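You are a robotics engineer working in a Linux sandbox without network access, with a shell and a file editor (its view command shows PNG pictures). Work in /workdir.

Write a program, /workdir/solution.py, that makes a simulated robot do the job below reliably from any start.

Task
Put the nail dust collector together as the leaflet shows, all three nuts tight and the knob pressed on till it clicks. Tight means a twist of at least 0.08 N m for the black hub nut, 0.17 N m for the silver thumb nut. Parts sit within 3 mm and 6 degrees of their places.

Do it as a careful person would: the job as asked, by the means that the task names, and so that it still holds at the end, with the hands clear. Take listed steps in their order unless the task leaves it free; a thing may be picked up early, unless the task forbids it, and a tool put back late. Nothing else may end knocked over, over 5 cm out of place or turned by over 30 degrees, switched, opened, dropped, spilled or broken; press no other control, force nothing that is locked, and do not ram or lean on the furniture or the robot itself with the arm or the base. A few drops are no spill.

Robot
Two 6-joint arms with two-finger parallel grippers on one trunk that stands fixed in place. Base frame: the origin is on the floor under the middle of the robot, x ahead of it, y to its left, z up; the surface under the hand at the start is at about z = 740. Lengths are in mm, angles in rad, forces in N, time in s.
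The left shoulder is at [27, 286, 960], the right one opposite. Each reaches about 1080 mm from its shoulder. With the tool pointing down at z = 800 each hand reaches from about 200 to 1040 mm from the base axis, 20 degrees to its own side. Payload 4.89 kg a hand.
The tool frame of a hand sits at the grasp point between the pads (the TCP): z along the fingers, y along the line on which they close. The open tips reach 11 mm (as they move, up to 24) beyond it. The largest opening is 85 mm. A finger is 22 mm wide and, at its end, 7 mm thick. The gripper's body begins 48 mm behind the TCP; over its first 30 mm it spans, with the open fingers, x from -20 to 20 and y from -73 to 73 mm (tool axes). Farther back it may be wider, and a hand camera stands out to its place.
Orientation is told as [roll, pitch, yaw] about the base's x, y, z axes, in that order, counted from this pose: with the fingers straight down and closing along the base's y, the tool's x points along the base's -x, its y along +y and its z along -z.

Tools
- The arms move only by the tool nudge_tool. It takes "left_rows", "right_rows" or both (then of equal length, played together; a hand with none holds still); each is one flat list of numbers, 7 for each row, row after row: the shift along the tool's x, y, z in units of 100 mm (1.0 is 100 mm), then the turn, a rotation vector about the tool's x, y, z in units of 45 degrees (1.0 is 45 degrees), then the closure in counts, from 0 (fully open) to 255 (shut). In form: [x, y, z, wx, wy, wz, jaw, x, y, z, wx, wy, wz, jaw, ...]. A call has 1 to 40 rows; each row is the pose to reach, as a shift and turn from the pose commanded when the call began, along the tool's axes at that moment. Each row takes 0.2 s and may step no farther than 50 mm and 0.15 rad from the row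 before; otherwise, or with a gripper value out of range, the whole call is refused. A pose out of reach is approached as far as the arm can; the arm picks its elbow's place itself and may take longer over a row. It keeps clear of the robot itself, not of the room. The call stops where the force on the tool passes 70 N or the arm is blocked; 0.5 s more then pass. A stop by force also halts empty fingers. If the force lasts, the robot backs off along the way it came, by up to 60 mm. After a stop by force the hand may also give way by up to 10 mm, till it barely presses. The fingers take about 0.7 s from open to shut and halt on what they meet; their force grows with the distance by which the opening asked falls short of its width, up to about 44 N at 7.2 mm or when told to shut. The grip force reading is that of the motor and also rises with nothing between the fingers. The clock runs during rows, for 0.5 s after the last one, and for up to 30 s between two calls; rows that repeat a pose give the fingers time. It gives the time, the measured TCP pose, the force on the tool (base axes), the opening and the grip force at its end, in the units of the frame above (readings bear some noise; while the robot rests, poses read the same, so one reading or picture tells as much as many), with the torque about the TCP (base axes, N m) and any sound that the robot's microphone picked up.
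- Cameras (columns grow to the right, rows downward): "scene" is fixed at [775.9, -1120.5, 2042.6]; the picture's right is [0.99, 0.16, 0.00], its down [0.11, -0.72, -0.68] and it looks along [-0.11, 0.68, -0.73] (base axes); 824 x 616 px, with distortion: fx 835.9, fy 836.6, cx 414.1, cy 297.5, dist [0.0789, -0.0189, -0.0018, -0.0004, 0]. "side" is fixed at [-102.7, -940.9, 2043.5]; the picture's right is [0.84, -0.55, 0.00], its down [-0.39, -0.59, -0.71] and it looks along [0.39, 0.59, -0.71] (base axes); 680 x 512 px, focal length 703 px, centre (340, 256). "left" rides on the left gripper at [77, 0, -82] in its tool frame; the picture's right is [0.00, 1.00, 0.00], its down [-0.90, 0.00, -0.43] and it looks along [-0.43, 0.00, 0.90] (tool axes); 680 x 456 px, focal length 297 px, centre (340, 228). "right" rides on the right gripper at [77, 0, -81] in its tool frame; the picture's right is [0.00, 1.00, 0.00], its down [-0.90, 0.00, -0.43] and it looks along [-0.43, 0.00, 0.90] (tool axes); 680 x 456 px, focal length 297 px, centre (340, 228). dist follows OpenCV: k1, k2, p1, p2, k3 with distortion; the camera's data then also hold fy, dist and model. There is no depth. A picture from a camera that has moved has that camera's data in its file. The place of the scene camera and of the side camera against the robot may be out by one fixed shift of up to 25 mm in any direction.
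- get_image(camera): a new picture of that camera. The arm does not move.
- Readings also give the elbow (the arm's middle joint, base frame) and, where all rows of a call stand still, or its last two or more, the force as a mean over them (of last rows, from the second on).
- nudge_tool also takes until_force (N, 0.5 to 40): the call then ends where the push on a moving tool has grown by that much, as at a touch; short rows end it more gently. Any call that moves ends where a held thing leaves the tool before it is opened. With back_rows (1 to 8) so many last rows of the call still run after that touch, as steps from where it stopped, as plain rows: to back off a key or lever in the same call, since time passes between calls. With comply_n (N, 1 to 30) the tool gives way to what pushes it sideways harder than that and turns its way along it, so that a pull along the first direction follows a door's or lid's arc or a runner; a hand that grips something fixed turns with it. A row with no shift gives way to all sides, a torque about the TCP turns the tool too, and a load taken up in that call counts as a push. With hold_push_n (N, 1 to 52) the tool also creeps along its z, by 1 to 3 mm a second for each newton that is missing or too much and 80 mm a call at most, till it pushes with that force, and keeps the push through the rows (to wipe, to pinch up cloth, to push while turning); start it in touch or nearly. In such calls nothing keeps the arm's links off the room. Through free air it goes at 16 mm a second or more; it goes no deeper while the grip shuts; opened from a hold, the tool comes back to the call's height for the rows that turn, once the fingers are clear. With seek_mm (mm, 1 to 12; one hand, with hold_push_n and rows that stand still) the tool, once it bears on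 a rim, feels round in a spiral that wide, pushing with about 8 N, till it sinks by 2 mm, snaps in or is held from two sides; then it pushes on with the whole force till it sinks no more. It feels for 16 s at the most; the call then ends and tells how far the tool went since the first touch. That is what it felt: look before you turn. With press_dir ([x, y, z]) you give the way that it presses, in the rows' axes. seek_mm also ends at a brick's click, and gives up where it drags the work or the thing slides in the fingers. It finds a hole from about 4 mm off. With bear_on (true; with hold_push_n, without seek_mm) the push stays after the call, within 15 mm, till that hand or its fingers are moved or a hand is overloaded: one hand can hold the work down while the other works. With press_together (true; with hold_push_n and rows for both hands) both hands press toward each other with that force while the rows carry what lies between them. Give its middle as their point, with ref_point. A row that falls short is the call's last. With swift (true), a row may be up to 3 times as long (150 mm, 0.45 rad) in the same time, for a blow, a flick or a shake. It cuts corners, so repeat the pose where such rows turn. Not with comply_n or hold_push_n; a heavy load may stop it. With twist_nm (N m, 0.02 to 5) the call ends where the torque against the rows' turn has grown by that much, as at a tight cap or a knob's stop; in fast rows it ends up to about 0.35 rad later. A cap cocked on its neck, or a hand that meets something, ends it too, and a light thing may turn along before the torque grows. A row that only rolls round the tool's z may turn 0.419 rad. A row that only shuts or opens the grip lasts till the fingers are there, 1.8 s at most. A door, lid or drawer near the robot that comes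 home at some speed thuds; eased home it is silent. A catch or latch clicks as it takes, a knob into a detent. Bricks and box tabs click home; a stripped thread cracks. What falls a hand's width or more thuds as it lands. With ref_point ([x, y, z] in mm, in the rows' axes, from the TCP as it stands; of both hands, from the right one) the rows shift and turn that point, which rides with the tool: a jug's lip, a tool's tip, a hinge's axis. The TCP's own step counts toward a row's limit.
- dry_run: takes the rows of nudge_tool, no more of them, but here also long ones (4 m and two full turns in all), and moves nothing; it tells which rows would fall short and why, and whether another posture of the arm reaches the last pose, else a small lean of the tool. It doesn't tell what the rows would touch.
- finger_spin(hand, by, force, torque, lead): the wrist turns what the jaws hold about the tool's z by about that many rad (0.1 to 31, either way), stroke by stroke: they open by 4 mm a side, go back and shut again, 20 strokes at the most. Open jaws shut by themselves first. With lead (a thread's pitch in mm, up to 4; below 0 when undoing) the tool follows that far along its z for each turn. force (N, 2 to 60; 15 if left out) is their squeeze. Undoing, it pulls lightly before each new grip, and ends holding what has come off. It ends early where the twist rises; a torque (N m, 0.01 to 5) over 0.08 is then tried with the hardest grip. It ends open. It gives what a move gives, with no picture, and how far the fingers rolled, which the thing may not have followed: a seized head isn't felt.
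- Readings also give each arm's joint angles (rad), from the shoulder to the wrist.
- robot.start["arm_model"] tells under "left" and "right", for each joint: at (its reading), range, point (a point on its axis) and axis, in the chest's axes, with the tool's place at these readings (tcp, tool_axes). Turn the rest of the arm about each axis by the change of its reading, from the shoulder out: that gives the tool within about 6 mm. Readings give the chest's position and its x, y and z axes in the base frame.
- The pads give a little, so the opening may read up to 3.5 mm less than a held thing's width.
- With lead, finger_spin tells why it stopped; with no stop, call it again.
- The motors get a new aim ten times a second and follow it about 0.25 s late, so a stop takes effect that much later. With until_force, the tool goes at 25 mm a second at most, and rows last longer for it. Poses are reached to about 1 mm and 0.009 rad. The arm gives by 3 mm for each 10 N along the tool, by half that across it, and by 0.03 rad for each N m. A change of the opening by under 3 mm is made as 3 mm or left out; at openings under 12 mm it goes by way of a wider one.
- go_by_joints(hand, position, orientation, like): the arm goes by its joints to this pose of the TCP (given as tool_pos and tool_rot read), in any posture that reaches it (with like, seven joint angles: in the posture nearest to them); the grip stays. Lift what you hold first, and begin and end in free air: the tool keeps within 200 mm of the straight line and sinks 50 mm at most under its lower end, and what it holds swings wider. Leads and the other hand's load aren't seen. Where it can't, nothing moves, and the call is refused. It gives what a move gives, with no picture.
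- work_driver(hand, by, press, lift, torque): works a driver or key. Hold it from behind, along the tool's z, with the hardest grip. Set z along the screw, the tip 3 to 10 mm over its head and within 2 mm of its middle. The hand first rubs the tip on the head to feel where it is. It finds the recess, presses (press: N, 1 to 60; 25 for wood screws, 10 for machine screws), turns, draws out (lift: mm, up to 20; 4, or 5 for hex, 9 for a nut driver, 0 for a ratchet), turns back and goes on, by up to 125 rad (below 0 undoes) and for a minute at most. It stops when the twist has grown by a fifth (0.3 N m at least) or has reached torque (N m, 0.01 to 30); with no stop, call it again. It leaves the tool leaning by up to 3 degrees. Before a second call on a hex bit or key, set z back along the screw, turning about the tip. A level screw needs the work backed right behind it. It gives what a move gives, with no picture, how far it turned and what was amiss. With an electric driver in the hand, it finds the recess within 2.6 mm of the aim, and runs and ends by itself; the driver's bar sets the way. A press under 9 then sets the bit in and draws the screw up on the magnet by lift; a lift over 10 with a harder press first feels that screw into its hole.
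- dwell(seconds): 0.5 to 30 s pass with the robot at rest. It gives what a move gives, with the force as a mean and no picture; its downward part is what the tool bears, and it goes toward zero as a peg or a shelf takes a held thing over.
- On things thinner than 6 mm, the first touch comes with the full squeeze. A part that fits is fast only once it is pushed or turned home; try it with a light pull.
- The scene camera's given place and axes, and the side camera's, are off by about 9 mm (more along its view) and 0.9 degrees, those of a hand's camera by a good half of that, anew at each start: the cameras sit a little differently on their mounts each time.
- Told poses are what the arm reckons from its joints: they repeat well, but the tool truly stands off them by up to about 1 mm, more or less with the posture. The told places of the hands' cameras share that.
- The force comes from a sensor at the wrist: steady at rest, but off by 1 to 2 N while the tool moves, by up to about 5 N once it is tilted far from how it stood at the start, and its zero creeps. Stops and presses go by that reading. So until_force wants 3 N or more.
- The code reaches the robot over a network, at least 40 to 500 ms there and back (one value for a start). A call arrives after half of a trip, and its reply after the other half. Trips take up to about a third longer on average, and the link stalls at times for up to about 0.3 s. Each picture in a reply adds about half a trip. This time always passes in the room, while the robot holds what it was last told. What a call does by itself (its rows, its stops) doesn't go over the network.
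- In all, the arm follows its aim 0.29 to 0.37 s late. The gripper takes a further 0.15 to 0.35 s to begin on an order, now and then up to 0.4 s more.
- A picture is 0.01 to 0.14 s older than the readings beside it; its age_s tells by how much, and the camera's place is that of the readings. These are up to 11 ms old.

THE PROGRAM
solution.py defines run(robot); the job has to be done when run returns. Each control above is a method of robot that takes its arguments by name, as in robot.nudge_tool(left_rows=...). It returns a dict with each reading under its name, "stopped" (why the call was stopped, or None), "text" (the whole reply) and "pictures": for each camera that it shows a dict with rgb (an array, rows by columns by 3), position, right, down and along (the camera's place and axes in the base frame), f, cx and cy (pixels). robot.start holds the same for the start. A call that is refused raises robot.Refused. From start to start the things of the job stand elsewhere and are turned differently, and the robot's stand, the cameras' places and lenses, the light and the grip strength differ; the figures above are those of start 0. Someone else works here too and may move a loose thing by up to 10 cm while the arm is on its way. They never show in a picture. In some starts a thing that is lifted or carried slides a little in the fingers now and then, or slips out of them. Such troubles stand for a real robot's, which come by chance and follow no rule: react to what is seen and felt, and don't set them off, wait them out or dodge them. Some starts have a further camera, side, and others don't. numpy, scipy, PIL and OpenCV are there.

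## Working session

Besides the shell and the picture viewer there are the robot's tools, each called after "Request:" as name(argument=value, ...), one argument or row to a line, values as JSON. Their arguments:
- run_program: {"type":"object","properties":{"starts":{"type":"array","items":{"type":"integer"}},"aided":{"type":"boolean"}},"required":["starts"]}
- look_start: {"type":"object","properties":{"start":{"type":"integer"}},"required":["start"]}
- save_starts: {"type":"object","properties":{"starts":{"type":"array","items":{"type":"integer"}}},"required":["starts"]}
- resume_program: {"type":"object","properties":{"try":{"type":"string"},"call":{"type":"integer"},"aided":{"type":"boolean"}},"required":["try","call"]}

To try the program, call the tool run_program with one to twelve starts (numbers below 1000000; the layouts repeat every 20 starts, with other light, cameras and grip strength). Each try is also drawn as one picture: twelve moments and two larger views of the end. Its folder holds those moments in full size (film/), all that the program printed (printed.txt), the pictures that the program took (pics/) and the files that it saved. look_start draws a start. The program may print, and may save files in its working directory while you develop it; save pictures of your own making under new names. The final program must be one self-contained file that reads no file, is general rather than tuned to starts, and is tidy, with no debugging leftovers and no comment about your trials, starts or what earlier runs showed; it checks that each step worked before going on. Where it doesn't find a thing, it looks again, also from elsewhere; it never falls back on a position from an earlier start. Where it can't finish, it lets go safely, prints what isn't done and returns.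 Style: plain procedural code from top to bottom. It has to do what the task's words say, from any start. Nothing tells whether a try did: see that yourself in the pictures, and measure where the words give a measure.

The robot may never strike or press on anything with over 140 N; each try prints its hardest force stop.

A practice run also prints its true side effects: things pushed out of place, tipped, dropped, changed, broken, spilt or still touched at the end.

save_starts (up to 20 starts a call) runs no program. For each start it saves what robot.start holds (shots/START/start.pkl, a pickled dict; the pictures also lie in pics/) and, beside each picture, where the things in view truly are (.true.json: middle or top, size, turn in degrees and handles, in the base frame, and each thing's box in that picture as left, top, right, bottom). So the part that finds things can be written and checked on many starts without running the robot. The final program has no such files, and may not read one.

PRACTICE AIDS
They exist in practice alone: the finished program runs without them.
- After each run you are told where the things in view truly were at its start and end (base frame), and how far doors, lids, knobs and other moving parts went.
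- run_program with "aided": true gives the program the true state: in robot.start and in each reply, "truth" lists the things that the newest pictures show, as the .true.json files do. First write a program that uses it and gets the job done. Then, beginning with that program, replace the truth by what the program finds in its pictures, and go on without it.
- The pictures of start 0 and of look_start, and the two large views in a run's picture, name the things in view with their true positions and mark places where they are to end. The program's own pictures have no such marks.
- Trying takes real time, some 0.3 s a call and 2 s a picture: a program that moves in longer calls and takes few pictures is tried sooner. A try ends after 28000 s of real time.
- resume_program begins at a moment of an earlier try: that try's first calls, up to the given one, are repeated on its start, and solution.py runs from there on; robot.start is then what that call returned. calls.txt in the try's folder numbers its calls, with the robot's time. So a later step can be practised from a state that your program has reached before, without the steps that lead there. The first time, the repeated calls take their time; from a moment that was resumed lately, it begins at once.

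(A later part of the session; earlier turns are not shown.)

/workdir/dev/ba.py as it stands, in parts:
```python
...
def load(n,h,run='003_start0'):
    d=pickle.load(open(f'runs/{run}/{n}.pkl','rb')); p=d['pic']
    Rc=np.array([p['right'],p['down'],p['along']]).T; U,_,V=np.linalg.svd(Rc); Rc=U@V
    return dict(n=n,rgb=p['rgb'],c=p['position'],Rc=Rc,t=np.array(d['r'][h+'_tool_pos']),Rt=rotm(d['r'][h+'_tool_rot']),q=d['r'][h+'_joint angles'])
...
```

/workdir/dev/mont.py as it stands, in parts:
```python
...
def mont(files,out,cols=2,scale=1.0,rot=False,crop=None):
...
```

```bash
cd /workdir; head -95 runs/005_start0/printed.txt | cut -c1-330 | sed 's/the commanded pose.*//; s/stopped in row . (right hand): //'
```

```text
can read workdir True /workdir/runs/005_start0 2
  #1 t2.4 nudge {'left_rows': '7r'} p[ 479.6  420.2 1000.3] e[-0.4  0.2  0.3] w[-3 -2  0] F[0.1, -0.3, 0.2] M[0.04, 0.02, 0.0] g85.3/0.1
  #2 t5.4 nudge {'right_rows': '10r'} p[594.9  42.1 896.4] e[ 0.02  0.08 -0.11] w[-2  0 -3] F[0.1, -0.4, -0.4] M[0.07, -0.02, 0.05] g85.3/0.0
  #3 look right tool [595.75  42.65 896.5 ] yaw -0.2 tilt 17.3
  #4 t9.3 nudge {'right_rows': '11r'} p[645.7  44.1 898.8] e[ 0.38 -0.17  0.12] w[-3  3 -1] F[-0.2, 0.8, -0.7] M[-0.11, -0.02, 0.02] g85.3/0.1
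  #5 look right tool [646.44  44.55 899.05] yaw -68.7 tilt 5.5
  #6 t13.7 nudge {'right_rows': '13r'} p[675.7  51.4 874.5] e[ 0.17  0.31 -0.06] w[ 4  4 -2] F[-0.2, 0.5, -0.2] M[-0.05, -0.03, 0.05] g85.3/0.0
  #7 look right tool [676.65  51.68 874.77] yaw 17.0 tilt 23.0
  #8 t17.8 nudge {'right_rows': '12r'} p[646.8  39.9 898.9] e[0.29 0.27 0.22] w[ 0  0 -2] F[-0.1, -0.4, -1.3] M[0.05, -0.03, 0.01] g85.3/0.1
  #9 look right tool [647.49  40.39 898.82] yaw 97.3 tilt 5.7
calib right [0.02 0.02 0.03 0.64 0.53 0.05] [674.17  44.98 740.29] yaw -83.9 tilt 0.0 0.9338521361351013 [-0.98  4.38 -5.42] [ 3.82  8.45 -5.74]
  #10 t22.3 nudge {'right_rows': '13r'} p[ 550.84 -117.27  819.15] e[ 0.29 -0.27 -0.36] w[ 3 -1 -1] F[0.2, 0.1, 0.5] M[0.01, -0.01, 0.01] g85.3/0.1
  #11 look right tool [ 550.9  -117.08  819.64] yaw 27.0 tilt 17.0
  #12 t24.9 nudge {'right_rows': '3r'} p[ 527.14 -128.57  816.95] e[ 0.14  0.43 -0.05] w[ 3 -1  1] F[0.4, 0.3, 0.0] M[-0.02, 0.06, 0.01] g85.3/0.0
  #13 look right tool [ 527.39 -128.62  817.56] yaw 27.0 tilt 0.2
PART [ 527.96 -128.55  748.57] yaw -152.9 tilt 0.0 0.9566814303398132
  #14 t27.5 nudge {'right_rows': '1r'} p[ 528.04 -128.37  801.75] e[0.08 0.18 0.32] w[ 3 -1 -1] F[-0.1, -0.3, 0.3] M[0.06, -0.01, 0.02] g51.1/0.1
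  #15 t29.3 nudge {'right_rows': '4r'} p[ 528.04 -128.37  776.45] e[0.08 0.18 0.02] w[ 3 -1 -1] F[0.7, -0.2, -0.4] M[0.04, 0.09, 0.02] g51.1/0.0
  #16 t31.7 nudge {'right_rows': '1r'} p[ 528.14 -128.27  776.55] e[0.18 0.28 0.12] w[ 3 -1 -1] F[0.7, 0.1, -0.1] M[0.02, 0.11, 0.02] g40.0/42.9
  #17 t33.2 nudge {'right_rows': '2r'} p[ 527.94 -128.37  791.55] e[-0.02  0.18  0.12] w[ 3 -1 -1] F[0.6, 0.0, -1.4] M[0.01, 0.06, -0.01] g40.0/43.3
  #18 t34.8 nudge {'right_rows': '2r'} p[ 527.94 -128.47  880.15] e[-0.02  0.08  0.15] w[ 3 -1 -1] F[0.3, 0.5, -2.0] M[-0.05, 0.03, 0.01] g40.0/42.8
  #19 look right tool [ 528.43 -128.5   880.21] yaw 27.0 tilt 0.1
HELD [ 0.34 -0.22 27.98] -> [-0.02 -0.05 28.27] [ 3.46 -8.32  1.71] 0.9538461565971375
  #20 t38.6 nudge {'right_rows': '10r'} p[674.34  45.23 797.25] e[-0.08  0.04 -0.02] w[ 2 -2 -1] F[-0.1, 0.4, -1.6] M[-0.05, -0.04, 0.02] g40.0/43.1
  #21 look right tool [674.94  44.91 797.42] yaw 6.0 tilt 0.2
HOUSING [673.91  44.95 741.11] yaw -83.8 tilt 0.0 0.8247358202934265
  #22 t40.8 nudge {'right_rows': '2r'} p[674.74  45.33 785.15] e[ 0.32  0.14 -0.12] w[ 1  0 -1] F[0.7, -0.5, -0.6] M[0.08, 0.09, 0.03] g40.0/44.0
  #23 look right tool [674.92  45.09 785.41] yaw 6.0 tilt 0.2
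err [-0.5  0.1 -0. ]
  #24 t44.2 nudge {'right_rows': '6r', 'until_force': 5} p[674.24  45.23 776.75] e[ 0.32 -0.07  1.98] w[ 1  0 -1] F[0.3, 0.4, 0.3] M[-0.08, 0.04, 0.02] g40.0/42.9 the force on the tool changed by as much as was asked; 
LEFT 0.4791785271329445 the force on the tool changed by as much as was asked; 
  #25 look right tool [674.69  44.95 777.08] yaw 6.0 tilt 0.2
  #26 t46.6 nudge {'right_rows': '1r'} p[674.24  45.23 776.65] e[ 0.   0.  -0.1] w[0 0 0] F[0.6, 0.5, -0.1] M[-0.07, 0.07, 0.01] g47.2/0.0
  #27 t48.1 nudge {'right_rows': '2r'} p[674.14  45.43 796.65] e[-0.1  0.2 -0.1] w[0 0 0] F[0.3, 0.2, 0.1] M[-0.02, 0.02, -0.01] g47.2/0.1
  #28 t50.0 nudge {'right_rows': '4r'} p[674.14  45.23 846.75] e[-0.1  0.   0. ] w[0 0 0] F[0.6, 0.3, -0.9] M[-0.03, 0.08, -0.02] g85.3/0.0
  #29 look right tool [674.3   44.97 846.88] yaw 6.0 tilt 0.2
SEATED [ 0.2  -0.45  8.47] yaw -89.9 tilt 0.1 1.0
HOUSING [673.64  44.67 740.65] yaw -83.9 tilt 0.0 0.976331353187561
  #30 t53.3 nudge {'right_rows': '8r'} p[ 676.14 -149.67  822.05] e[-0.29  0.33  0.54] w[ 0 -3  3] F[0.1, 0.7, -0.2] M[-0.09, 0.02, 0.03] g85.3/0.0
  #31 look right tool [ 676.53 -150.17  821.66] yaw 0.2 tilt 16.9
  #32 t55.6 nudge {'right_rows': '3r'} p[ 650.24 -149.27  819.45] e[0.24 0.73 0.45] w[ 0 -2  2] F[0.3, -0.4, -0.7] M[0.08, 0.04, 0.0] g85.3/0.0
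  #33 look right tool [ 650.69 -149.44  819.43] yaw 0.1 tilt 0.2
PART [ 651.4  -149.68  748.45] yaw -90.0 tilt 0.0 0.9196428656578064
  #34 t58.2 nudge {'right_rows': '1r'} p[ 651.04 -149.47  807.95] e[-0.36  0.21  0.6 ] w[-2  2  2] F[0.2, 0.5, -0.3] M[-0.06, 0.02, 0.01] g40.0/0.0
  #35 t60.1 nudge {'right_rows': '4r'} p[ 651.44 -149.27  782.75] e[0.04 0.41 0.4 ] w[-2  2  2] F[0.2, 0.1, -0.5] M[0.01, 0.02, 0.02] g40.0/0.1
  #36 t62.0 nudge {'right_rows': '1r'} p[ 651.34 -149.27  782.85] e[-0.06  0.41  0.5 ] w[0 2 2] F[0.4, 0.1, -0.4] M[0.03, 0.04, 0.02] g29.9/44.0
  #37 t63.5 nudge {'right_rows': '2r'} p[ 651.24 -149.27  797.15] e[-0.16  0.41 -0.2 ] w[-2  2  2] F[0.6, -0.2, -1.0] M[0.06, 0.06, 0.0] g29.9/43.9
  #38 t65.0 nudge {'right_rows': '2r'} p[ 651.64 -149.47  880.25] e[0.24 0.21 0.25] w[-2  3  2] F[0.5, 0.4, -0.8] M[-0.04, 0.06, -0.01] g29.9/44.1
  #39 look right tool [ 651.94 -149.32  880.5 ] yaw 0.1 tilt 0.1
HELD [-0.12 -0.41 34.4 ] -> [ 0.07 -0.05 34.81] [ 6.03 16.13  0.01] 0.955100417137146
  #40 t68.3 nudge {'right_rows': '8r'} p[674.14  45.43 838.35] e[ 0.04  0.01 -0.34] w[1 0 2] F[-0.1, 0.1, 0.3] M[0.0, -0.02, 0.02] g29.9/43.8
  #41 look right tool [674.42  44.81 838.78] yaw 0.1 tilt 0.1
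HOUSING [673.8   44.48 740.73] yaw -83.9 tilt 0.0 0.9189189076423645
  #42 t70.6 nudge {'right_rows': '2r'} p[673.94  45.33 826.55] e[-0.16 -0.09 -0.14] w[-1  0  2] F[0.4, -0.3, -0.5] M[0.06, 0.04, 0.02] g29.9/44.1
  #43 look right tool [674.25  45.03 826.81] yaw 0.1 tilt 0.1
err [-0.15  0.39 -0.  ]
  #44 t75.9 nudge {'right_rows': '16r', 'until_force': 5} p[673.84  45.83 796.75] e[-0.11  0.03  1.56] w[-1  0  2] F[0.7, -0.6, 0.7] M[0.08, 0.07, 0.02] g29.9/43.8 stopped in row 16 (right hand): the force on the tool changed by as much as was asked; 
LEFT 0.056518923159501355 stopped in row 16 (right hand): the force on the tool changed by as much as was asked; 
  #45 look right tool [674.14  45.65 797.  ] yaw 0.0 tilt 0.1
  #46 t78.2 nudge {'right_rows': '1r'} p[673.74  45.83 796.75] e[-0.1  0.   0. ] w[0 0 0] F[0.7, -0.5, 0.3] M[0.08, 0.1, 0.02] g37.4/0.1
  #47 t79.7 nudge {'right_rows': '2r'} p[673.74  45.93 817.35] e[-0.1  0.1  0.6] w[2 0 0] F[0.2, -0.1, -0.6] M[0.02, 0.02, 0.0] g37.4/0.1
  #48 t82.4 nudge {'right_rows': '4r'} p[673.54  45.93 867.25] e[-0.3  0.1  0.5] w[ 2 -2  0] F[-0.3, -0.2, -0.5] M[0.04, -0.04, 0.0] g85.3/0.1
  #49 look right tool [673.91  45.68 867.46] yaw 0.1 tilt 0.1
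SEATED [-0.76 -0.44 21.16] yaw -6.3 tilt 0.5 0.8392857313156128
HOUSING [673.82  44.64 740.49] yaw -83.9 tilt 0.0 0.9726775884628296
  #50 t86.3 nudge {'right_rows': '10r'} p[ 553.94 -232.67  818.25] e[-0.49  0.33 -0.26] w[-2  0  1] F[-0.2, 0.0, 0.5] M[0.01, -0.05, 0.02] g85.3/0.1
  #51 look right tool [ 554.38 -232.88  818.79] yaw 0.0 tilt 17.1
  #52 t88.8 nudge {'right_rows': '3r'} p[ 527.54 -232.77  815.95] e[-0.46  0.23 -0.05] w[-3  2  0] F[0.6, 0.4, -0.8] M[-0.03, 0.08, 0.01] g85.3/0.0
  #53 look right tool [ 527.92 -232.69  815.98] yaw -0.1 tilt 0.3
PART [ 529.15 -232.62  748.77] yaw 29.0 tilt 0.0 0.8658536672592163
  #54 t91.4 nudge {'right_rows': '1r'} p[ 528.94 -232.57  802.75] e[-0.21  0.05  0.57] w[-2 -5  0] F[0.4, 0.8, -0.3] M[-0.1, 0.06, 0.0] g33.8/0.0
  #55 t93.3 nudge {'right_rows': '4r'} p[ 528.94 -232.37  777.45] e[-0.21  0.25  0.27] w[-2 -5  0] F[0.0, -0.1, -0.7] M[0.03, 0.0, 0.02] g33.8/0.0
  #56 t95.0 nudge {'right_rows': '1r'} p[ 528.94 -232.37  777.55] e[-0.21  0.25  0.37] w[-2 -5  0] F[0.0, -0.2, -0.8] M[0.05, 0.0, 0.01] g22.0/43.7
  #57 t96.6 nudge {'right_rows': '2r'} p[ 529.04 -232.47  792.55] e[-0.11  0.15  0.37] w[-2 -5  0] F[0.3, 0.6, -0.5] M[-0.07, 0.04, -0.01] g22.0/43.6
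  #58 t98.1 nudge {'right_rows': '2r'} p[ 528.54 -232.37  879.95] e[-0.61  0.25 -0.05] w[-2 -5  0] F[-0.3, 0.4, -0.7] M[-0.05, -0.03, -0.01] g22.0/43.8
  #59 look right tool [ 529.02 -232.61  880.75] yaw -0.1 tilt 0.4
HELD [-0.07 -0.19 28.79] -> [-0.25  0.05 29.5 ] [ 1.07 17.42 -0.04] 0.9649122953414917
  #60 t101.8 nudge {'right_rows': '10r'} p[673.54  45.33 833.15] e[-0.4   0.07  0.08] w[1 0 0] F[0.3, 0.1, 0.2] M[0.0, 0.05, 0.02] g22.0/43.7
  #61 look right tool [673.89  45.08 833.52] yaw -0.1 tilt 0.4
HOUSING [673.71  44.85 740.88] yaw -83.9 tilt 0.0 0.9720279574394226
  #62 t104.0 nudge {'right_rows': '2r'} p[673.54  45.23 821.15] e[-0.4  -0.03  0.08] w[1 0 0] F[-0.3, 0.4, 0.1] M[-0.04, -0.04, 0.02] g22.0/43.9
  #63 look right tool [674.    45.1  821.33] yaw -0.1 tilt 0.4
err [-0.06  0.16 -0.  ]
  #64 t106.6 nudge {'right_rows': '4r', 'until_force': 5} p[673.54  45.23 813.95] e[-0.34 -0.2   0.38] w[1 0 0] F[-0.1, 0.4, -0.8] M[-0.05, -0.01, 0.02] g22.0/43.7
LEFT -1.1249750234577505 None
  #65 look right tool [674.01  44.99 813.84] yaw -0.1 tilt 0.4
  #66 t125.1 nudge {'right_rows': '3r', 'hold_push_n': 10.1, 'seek_mm': 4} p[673.14  46.33 813.25] e[-0.74  0.9  -0.32] w[ 4 -2 -7] F[0.9, 2.3, 7.8] M[-0.01, 0.07, 0.01] g22.0/43.9 the right tool went since the first touch: [-0.5, 0.9, -0.3]
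LEFT -1.8249750234576823
  #67 look right tool [673.54  45.64 813.66] yaw -0.5 tilt 0.5
  #68 t177.5 finge {'hand': 'right', 'by': 12.6, 'lead': 1.0, 'torque': 0.11} p[673.74  46.83 812.95] e[ 0.6  0.5 -0.3] w[-12   6 -30] F[0.2, -0.7, -0.8] M[0.12, 0.03, 0.02] g32.8/0.0 fingers rolled: 12.601 strokes: 6
clock: 177.5
left_tool_pos: [479.4, 420.0, 1000.4]
left_tool_rot: [0.0, 0.0, 0.0]
left_ft_force: [-0.2, 0.2, 0.5]
left_mean force: [-0.1, 0.28, 0.53]
```

```bash
cd /workdir; for s in 2 3; do echo; grep -E "^[A-Zc]|seek|until" runs/005_start$s/printed.txt | cut -c1-300| sed 's/the commanded pose.*//; s/stopped in row . (right hand): //' | head -40; done
```

```text
can read workdir True /workdir/runs/005_start2 2
calib right [-0.    0.07  0.93 -0.47 -0.51  0.88] [645.78  78.11 740.98] yaw 163.6 tilt 0.0 0.9329127669334412 [-3.24 -0.39 -3.81] [ 0.41 -0.81 -3.05]
PART [594.96 -73.53 748.63] yaw -89.5 tilt 0.0 0.9221509695053101
HELD [-10.03  -4.47  26.56] -> [-10.45  -5.3   25.42] [-20.6  -47.65   4.49] 0.49277129769325256
HOUSING [645.8   78.56 741.47] yaw 163.7 tilt 0.1 0.620198667049408
  #24 t32.5 nudge {'right_rows': '6r', 'until_force': 5} p[636.03  86.89 781.38] e[-3.56  2.57  7.44] w[  8 -11 -50] F[0.5, 0.3, 0.6] M[-0.07, 0.1, 0.0] g40.2/43.0 the force on the tool changed by as much as was asked; 
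LEFT 5.942577737397869 the force on the tool changed by as much as was asked; 
  #26 t49.9 nudge {'right_rows': '3r', 'hold_push_n': 10, 'seek_mm': 4} p[627.93  87.79 781.08] e[-8.1  0.9 -0.3] w[-8  1 61] F[-1.6, 0.9, 7.2] M[-0.03, 0.29, -0.06] g40.2/43.3 the right tool went since the first touch: [-8.1, 0.9, -0.3]
LEFT 5.6425777373979145
SEATED [1.03 0.57 7.41] yaw 89.6 tilt 0.3 0.4809735119342804
HOUSING [643.98  79.2  741.25] yaw 163.2 tilt 0.0 0.9215686321258545
PART [ 700.06 -100.37  748.61] yaw -90.0 tilt 0.0 0.8851101994514465
HELD [ 1.82  0.7  31.07] -> [ 1.67  0.02 31.06] [ 3.06 13.8   0.05] 0.9090909361839294
HOUSING [645.57  78.52 741.42] yaw 163.1 tilt 0.1 0.6562570929527283
  #46 t70.5 nudge {'right_rows': '16r', 'until_force': 5} p[648.13  76.69 826.18] e[ 1.92 -1.37 33.63] w[ 2 -6  5] F[0.2, 0.1, 2.6] M[0.0, 0.04, -0.02] g30.0/42.9 the force on the tool changed by as much as was asked; 
LEFT 32.12872087264088 the force on the tool changed by as much as was asked; 
  #48 t88.0 nudge {'right_rows': '3r', 'hold_push_n': 10, 'seek_mm': 4} p[647.93  76.49 826.38] e[-0.2 -0.2  0.2] w[ 9  6 -7] F[-1.8, -1.3, 8.4] M[0.01, 0.11, -0.01] g30.0/42.8 the right tool went since the first touch: [-0.2, -0.3, 0.1]
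LEFT 32.32872087264093
SEATED [-0.25 -0.41 22.24] yaw 106.1 tilt 0.0 0.24935957789421082
HOUSING [643.36  78.9  741.03] yaw 163.2 tilt 0.0 0.9251101613044739
PART [ 612.19 -124.46  748.9 ] yaw -29.0 tilt 0.0 0.8713778853416443
HELD [ 1.49 -0.16 25.78] -> [ 1.47  0.12 26.11] [ 2.91 10.76 -0.08] 0.9629629850387573
HOUSING [645.57  78.5  741.4 ] yaw 163.1 tilt 0.0 0.6252459287643433
  #68 t109.1 nudge {'right_rows': '4r', 'until_force': 5} p[646.03  79.19 819.78] e[-1.93  1.6   8.52] w[-10  -3   5] F[0.1, -0.7, 0.3] M[0.09, 0.07, 0.0] g21.8/43.0 the force on the tool changed by as much as was asked; 
LEFT 7.0191107110478015 the force on the tool changed by as much as was asked; 
  #70 t118.8 nudge {'right_rows': '3r', 'hold_push_n': 10.1, 'seek_mm': 4} p[641.73  71.89 814.38] e[-4.3 -7.3 -5.4] w[ 0  0 18] F[-0.3, -0.2, 2.4] M[-0.05, 0.07, 0.01] g21.8/42.7 the right tool went since the first touch: [-4.3, -7.7, -5.5] it sank and bears again, or
LEFT 1.6191107110478242
clock: 139.9
chest position: [-0.0, 0.0, 960.0]
chest axes: [[1.0, 0.0, 0.0], [0.0, 1.0, 0.0], [0.0, 0.0, 1.0]]
NUT [ 0.  0. 46.] yaw 167.0 tilt 0.0 0.0

can read workdir True /workdir/runs/005_start3 2
calib right [-0.14 -0.18 -0.06 -0.16  0.44 -0.1 ] [668.51  23.73 740.3 ] yaw 3.8 tilt 0.0 0.9705197811126709 [1.79 0.61 4.66] [-1.83 -6.25  3.62]
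PART [ 597.38 -182.89  748.44] yaw 100.7 tilt 0.0 0.9285670518875122
HELD [ 0.35  0.4  27.96] -> [-0.04  0.02 28.17] [ -1.82 -11.82  -2.17] 0.9846153855323792
HOUSING [668.62  23.65 741.28] yaw 3.8 tilt 0.0 0.7240596413612366
  #24 t40.0 nudge {'right_rows': '6r', 'until_force': 5} p[668.84  22.84 776.6 ] e[ 0.43 -0.14  1.84] w[ 2 -2  1] F[0.1, 0.4, 0.7] M[-0.03, 0.01, -0.03] g40.0/45.4 the force on the tool changed by as much as was asked; 
LEFT 0.3418024108749478 the force on the tool changed by as much as was asked; 
SEATED [-0.17 -0.73  8.  ] yaw 90.1 tilt 0.5 1.0
HOUSING [668.32  23.28 740.88] yaw 3.8 tilt 0.0 0.9082568883895874
PART [ 701.19 -198.88  746.31] yaw -90.0 tilt 0.0 0.8571428656578064
HELD [-0.21  0.25 34.2 ] -> [-1.01 -0.25 33.36] [ 5.37  6.31 -0.  ] 0.9339591860771179
HOUSING [668.23  23.34 740.87] yaw 3.8 tilt 0.0 0.8911917209625244
  #44 t68.6 nudge {'right_rows': '16r', 'until_force': 5} p[668.14  22.74 795.3 ] e[ 0.12 -0.32  0.31] w[ 0  0 -2] F[-0.2, -0.1, -0.3] M[0.01, -0.03, 0.03] g30.1/45.0
LEFT -1.1909991759035847 None
SEATED [-0.41 -0.77 20.92] yaw -93.7 tilt 0.2 0.625
HOUSING [668.38  23.51 740.72] yaw 3.8 tilt 0.0 0.9058296084403992
PART [ 595.39 -239.11  748.96] yaw 90.0 tilt 0.0 0.8311824202537537
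HELD [-0.17 -0.49 28.54] -> [-0.3  -0.08 29.17] [-0.2  19.14 -0.04] 0.8965517282485962
HOUSING [668.04  23.4  740.71] yaw 3.8 tilt 0.0 0.9111199975013733
  #64 t95.5 nudge {'right_rows': '4r', 'until_force': 5} p[667.84  24.04 817.5 ] e[-0.68  0.04  4.16] w[ 0  1 -2] F[-0.1, 0.1, 0.5] M[-0.06, 0.01, 0.03] g22.1/46.4 the force on the tool changed by as much as was asked; 
LEFT 2.6630130139960784 the force on the tool changed by as much as was asked; 
  #66 t104.0 nudge {'right_rows': '3r', 'hold_push_n': 10.1, 'seek_mm': 4} p[667.74  21.34 813.9 ] e[-0.1 -2.7 -3.6] w[9 2 2] F[0.3, -1.7, 0.0] M[-0.18, 0.04, 0.0] g22.1/45.9 the right tool went since the first touch: [-0.3, -2.9, -3.4] it sank and bears again, or is h
LEFT -0.9369869860039444
clock: 156.0
chest position: [0.0, -0.1, 960.3]
chest axes: [[1.0, 0.0, 0.0], [0.0, 1.0, 0.0], [0.0, 0.0, 1.0]]
NUT [-0.1  -0.8  42.47] yaw 86.3 tilt 4.8 0.5733300447463989
```

```bash
cd /workdir; sed -n 12,28p runs/005_start2/printed.txt | cut -c1-330; python3 -c "
import sys; sys.path.insert(0,'dev'); from mont import *
import pickle
def vim(run,n): 
    im=cv2.imdecode(pickle.load(open(f'runs/{run}/v{n:03d}.pkl','rb'))['shot']['rgb'],1); cv2.putText(im,f'{run} {n}',(5,16),0,0.5,(0,0,255),1); return im
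mont([vim('005_start2',n) for n in (11,13,19)]+[vim('005_start0',n) for n in (19,21,29,39,41,49,59,61,69)],'dev/m1.png',3,0.9)
"
```

```text
  #10 t18.1 nudge {'right_rows': '16r'} p[609.53 -70.11 818.38] e[-11.9    2.89  -1.13] w[  4 -14 -52] F[0.4, -1.2, 1.2] M[0.16, -0.01, -0.02] g85.0/0.1
  #11 look right tool [609.93 -70.04 818.5 ] yaw -3.0 tilt 16.4
  #12 t19.5 nudge {'right_rows': '3r'} p[583.23 -68.81 816.18] e[-11.77   4.19  -0.82] w[  7 -14 -56] F[0.7, 0.0, -0.2] M[0.02, 0.11, 0.0] g85.0/0.1
  #13 look right tool [583.42 -68.81 816.36] yaw -3.2 tilt 0.9
PART [594.96 -73.53 748.63] yaw -89.5 tilt 0.0 0.9221509695053101
  #14 t21.2 nudge {'right_rows': '1r'} p[583.43 -68.91 800.28] e[-11.53   4.62  -1.2 ] w[  7 -12 -55] F[-0.4, -0.5, 1.0] M[0.07, -0.04, 0.0] g51.1/0.1
  #15 t22.8 nudge {'right_rows': '4r'} p[583.93 -69.51 774.78] e[-11.03   4.02  -1.7 ] w[  7 -12 -55] F[0.1, -0.2, 0.9] M[0.02, 0.03, 0.0] g51.1/0.2
  #16 t24.7 nudge {'right_rows': '1r'} p[584.83 -68.71 775.08] e[-10.13   4.82  -1.4 ] w[  5 -12 -55] F[0.4, 0.1, 0.6] M[0.0, 0.07, 0.01] g40.2/43.2
  #17 t25.8 nudge {'right_rows': '2r'} p[584.13 -69.61 789.68] e[-10.83   3.92  -1.8 ] w[  7 -12 -55] F[0.6, 0.1, -0.9] M[-0.03, 0.11, -0.01] g40.2/43.2
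  #18 t26.9 nudge {'right_rows': '2r'} p[582.53 -69.11 878.98] e[-12.43   4.42  -1.02] w[  5 -12 -56] F[0.2, -0.1, -1.7] M[0.01, 0.05, -0.02] g40.2/42.5
  #19 look right tool [582.74 -69.05 879.16] yaw -2.7 tilt 0.8
HELD [-10.03  -4.47  26.56] -> [-10.45  -5.3   25.42] [-20.6  -47.65   4.49] 0.49277129769325256
  #20 t29.4 nudge {'right_rows': '8r'} p[635.13  87.09 795.98] e[-2.36  1.42 -0.46] w[  8 -11 -50] F[0.7, 1.0, 0.1] M[-0.15, 0.11, 0.0] g40.2/43.0
  #21 look right tool [635.3   87.02 796.13] yaw -22.4 tilt 1.5
HOUSING [645.8   78.56 741.47] yaw 163.7 tilt 0.1 0.620198667049408
  #22 t30.6 nudge {'right_rows': '2r'} p[635.33  87.19 784.88] e[-2.16  1.52  0.44] w[  8 -11 -50] F[0.2, 0.2, 0.1] M[-0.01, 0.06, 0.0] g40.2/43.0
  #23 look right tool [635.4   87.02 784.53] yaw -22.4 tilt 1.5
```

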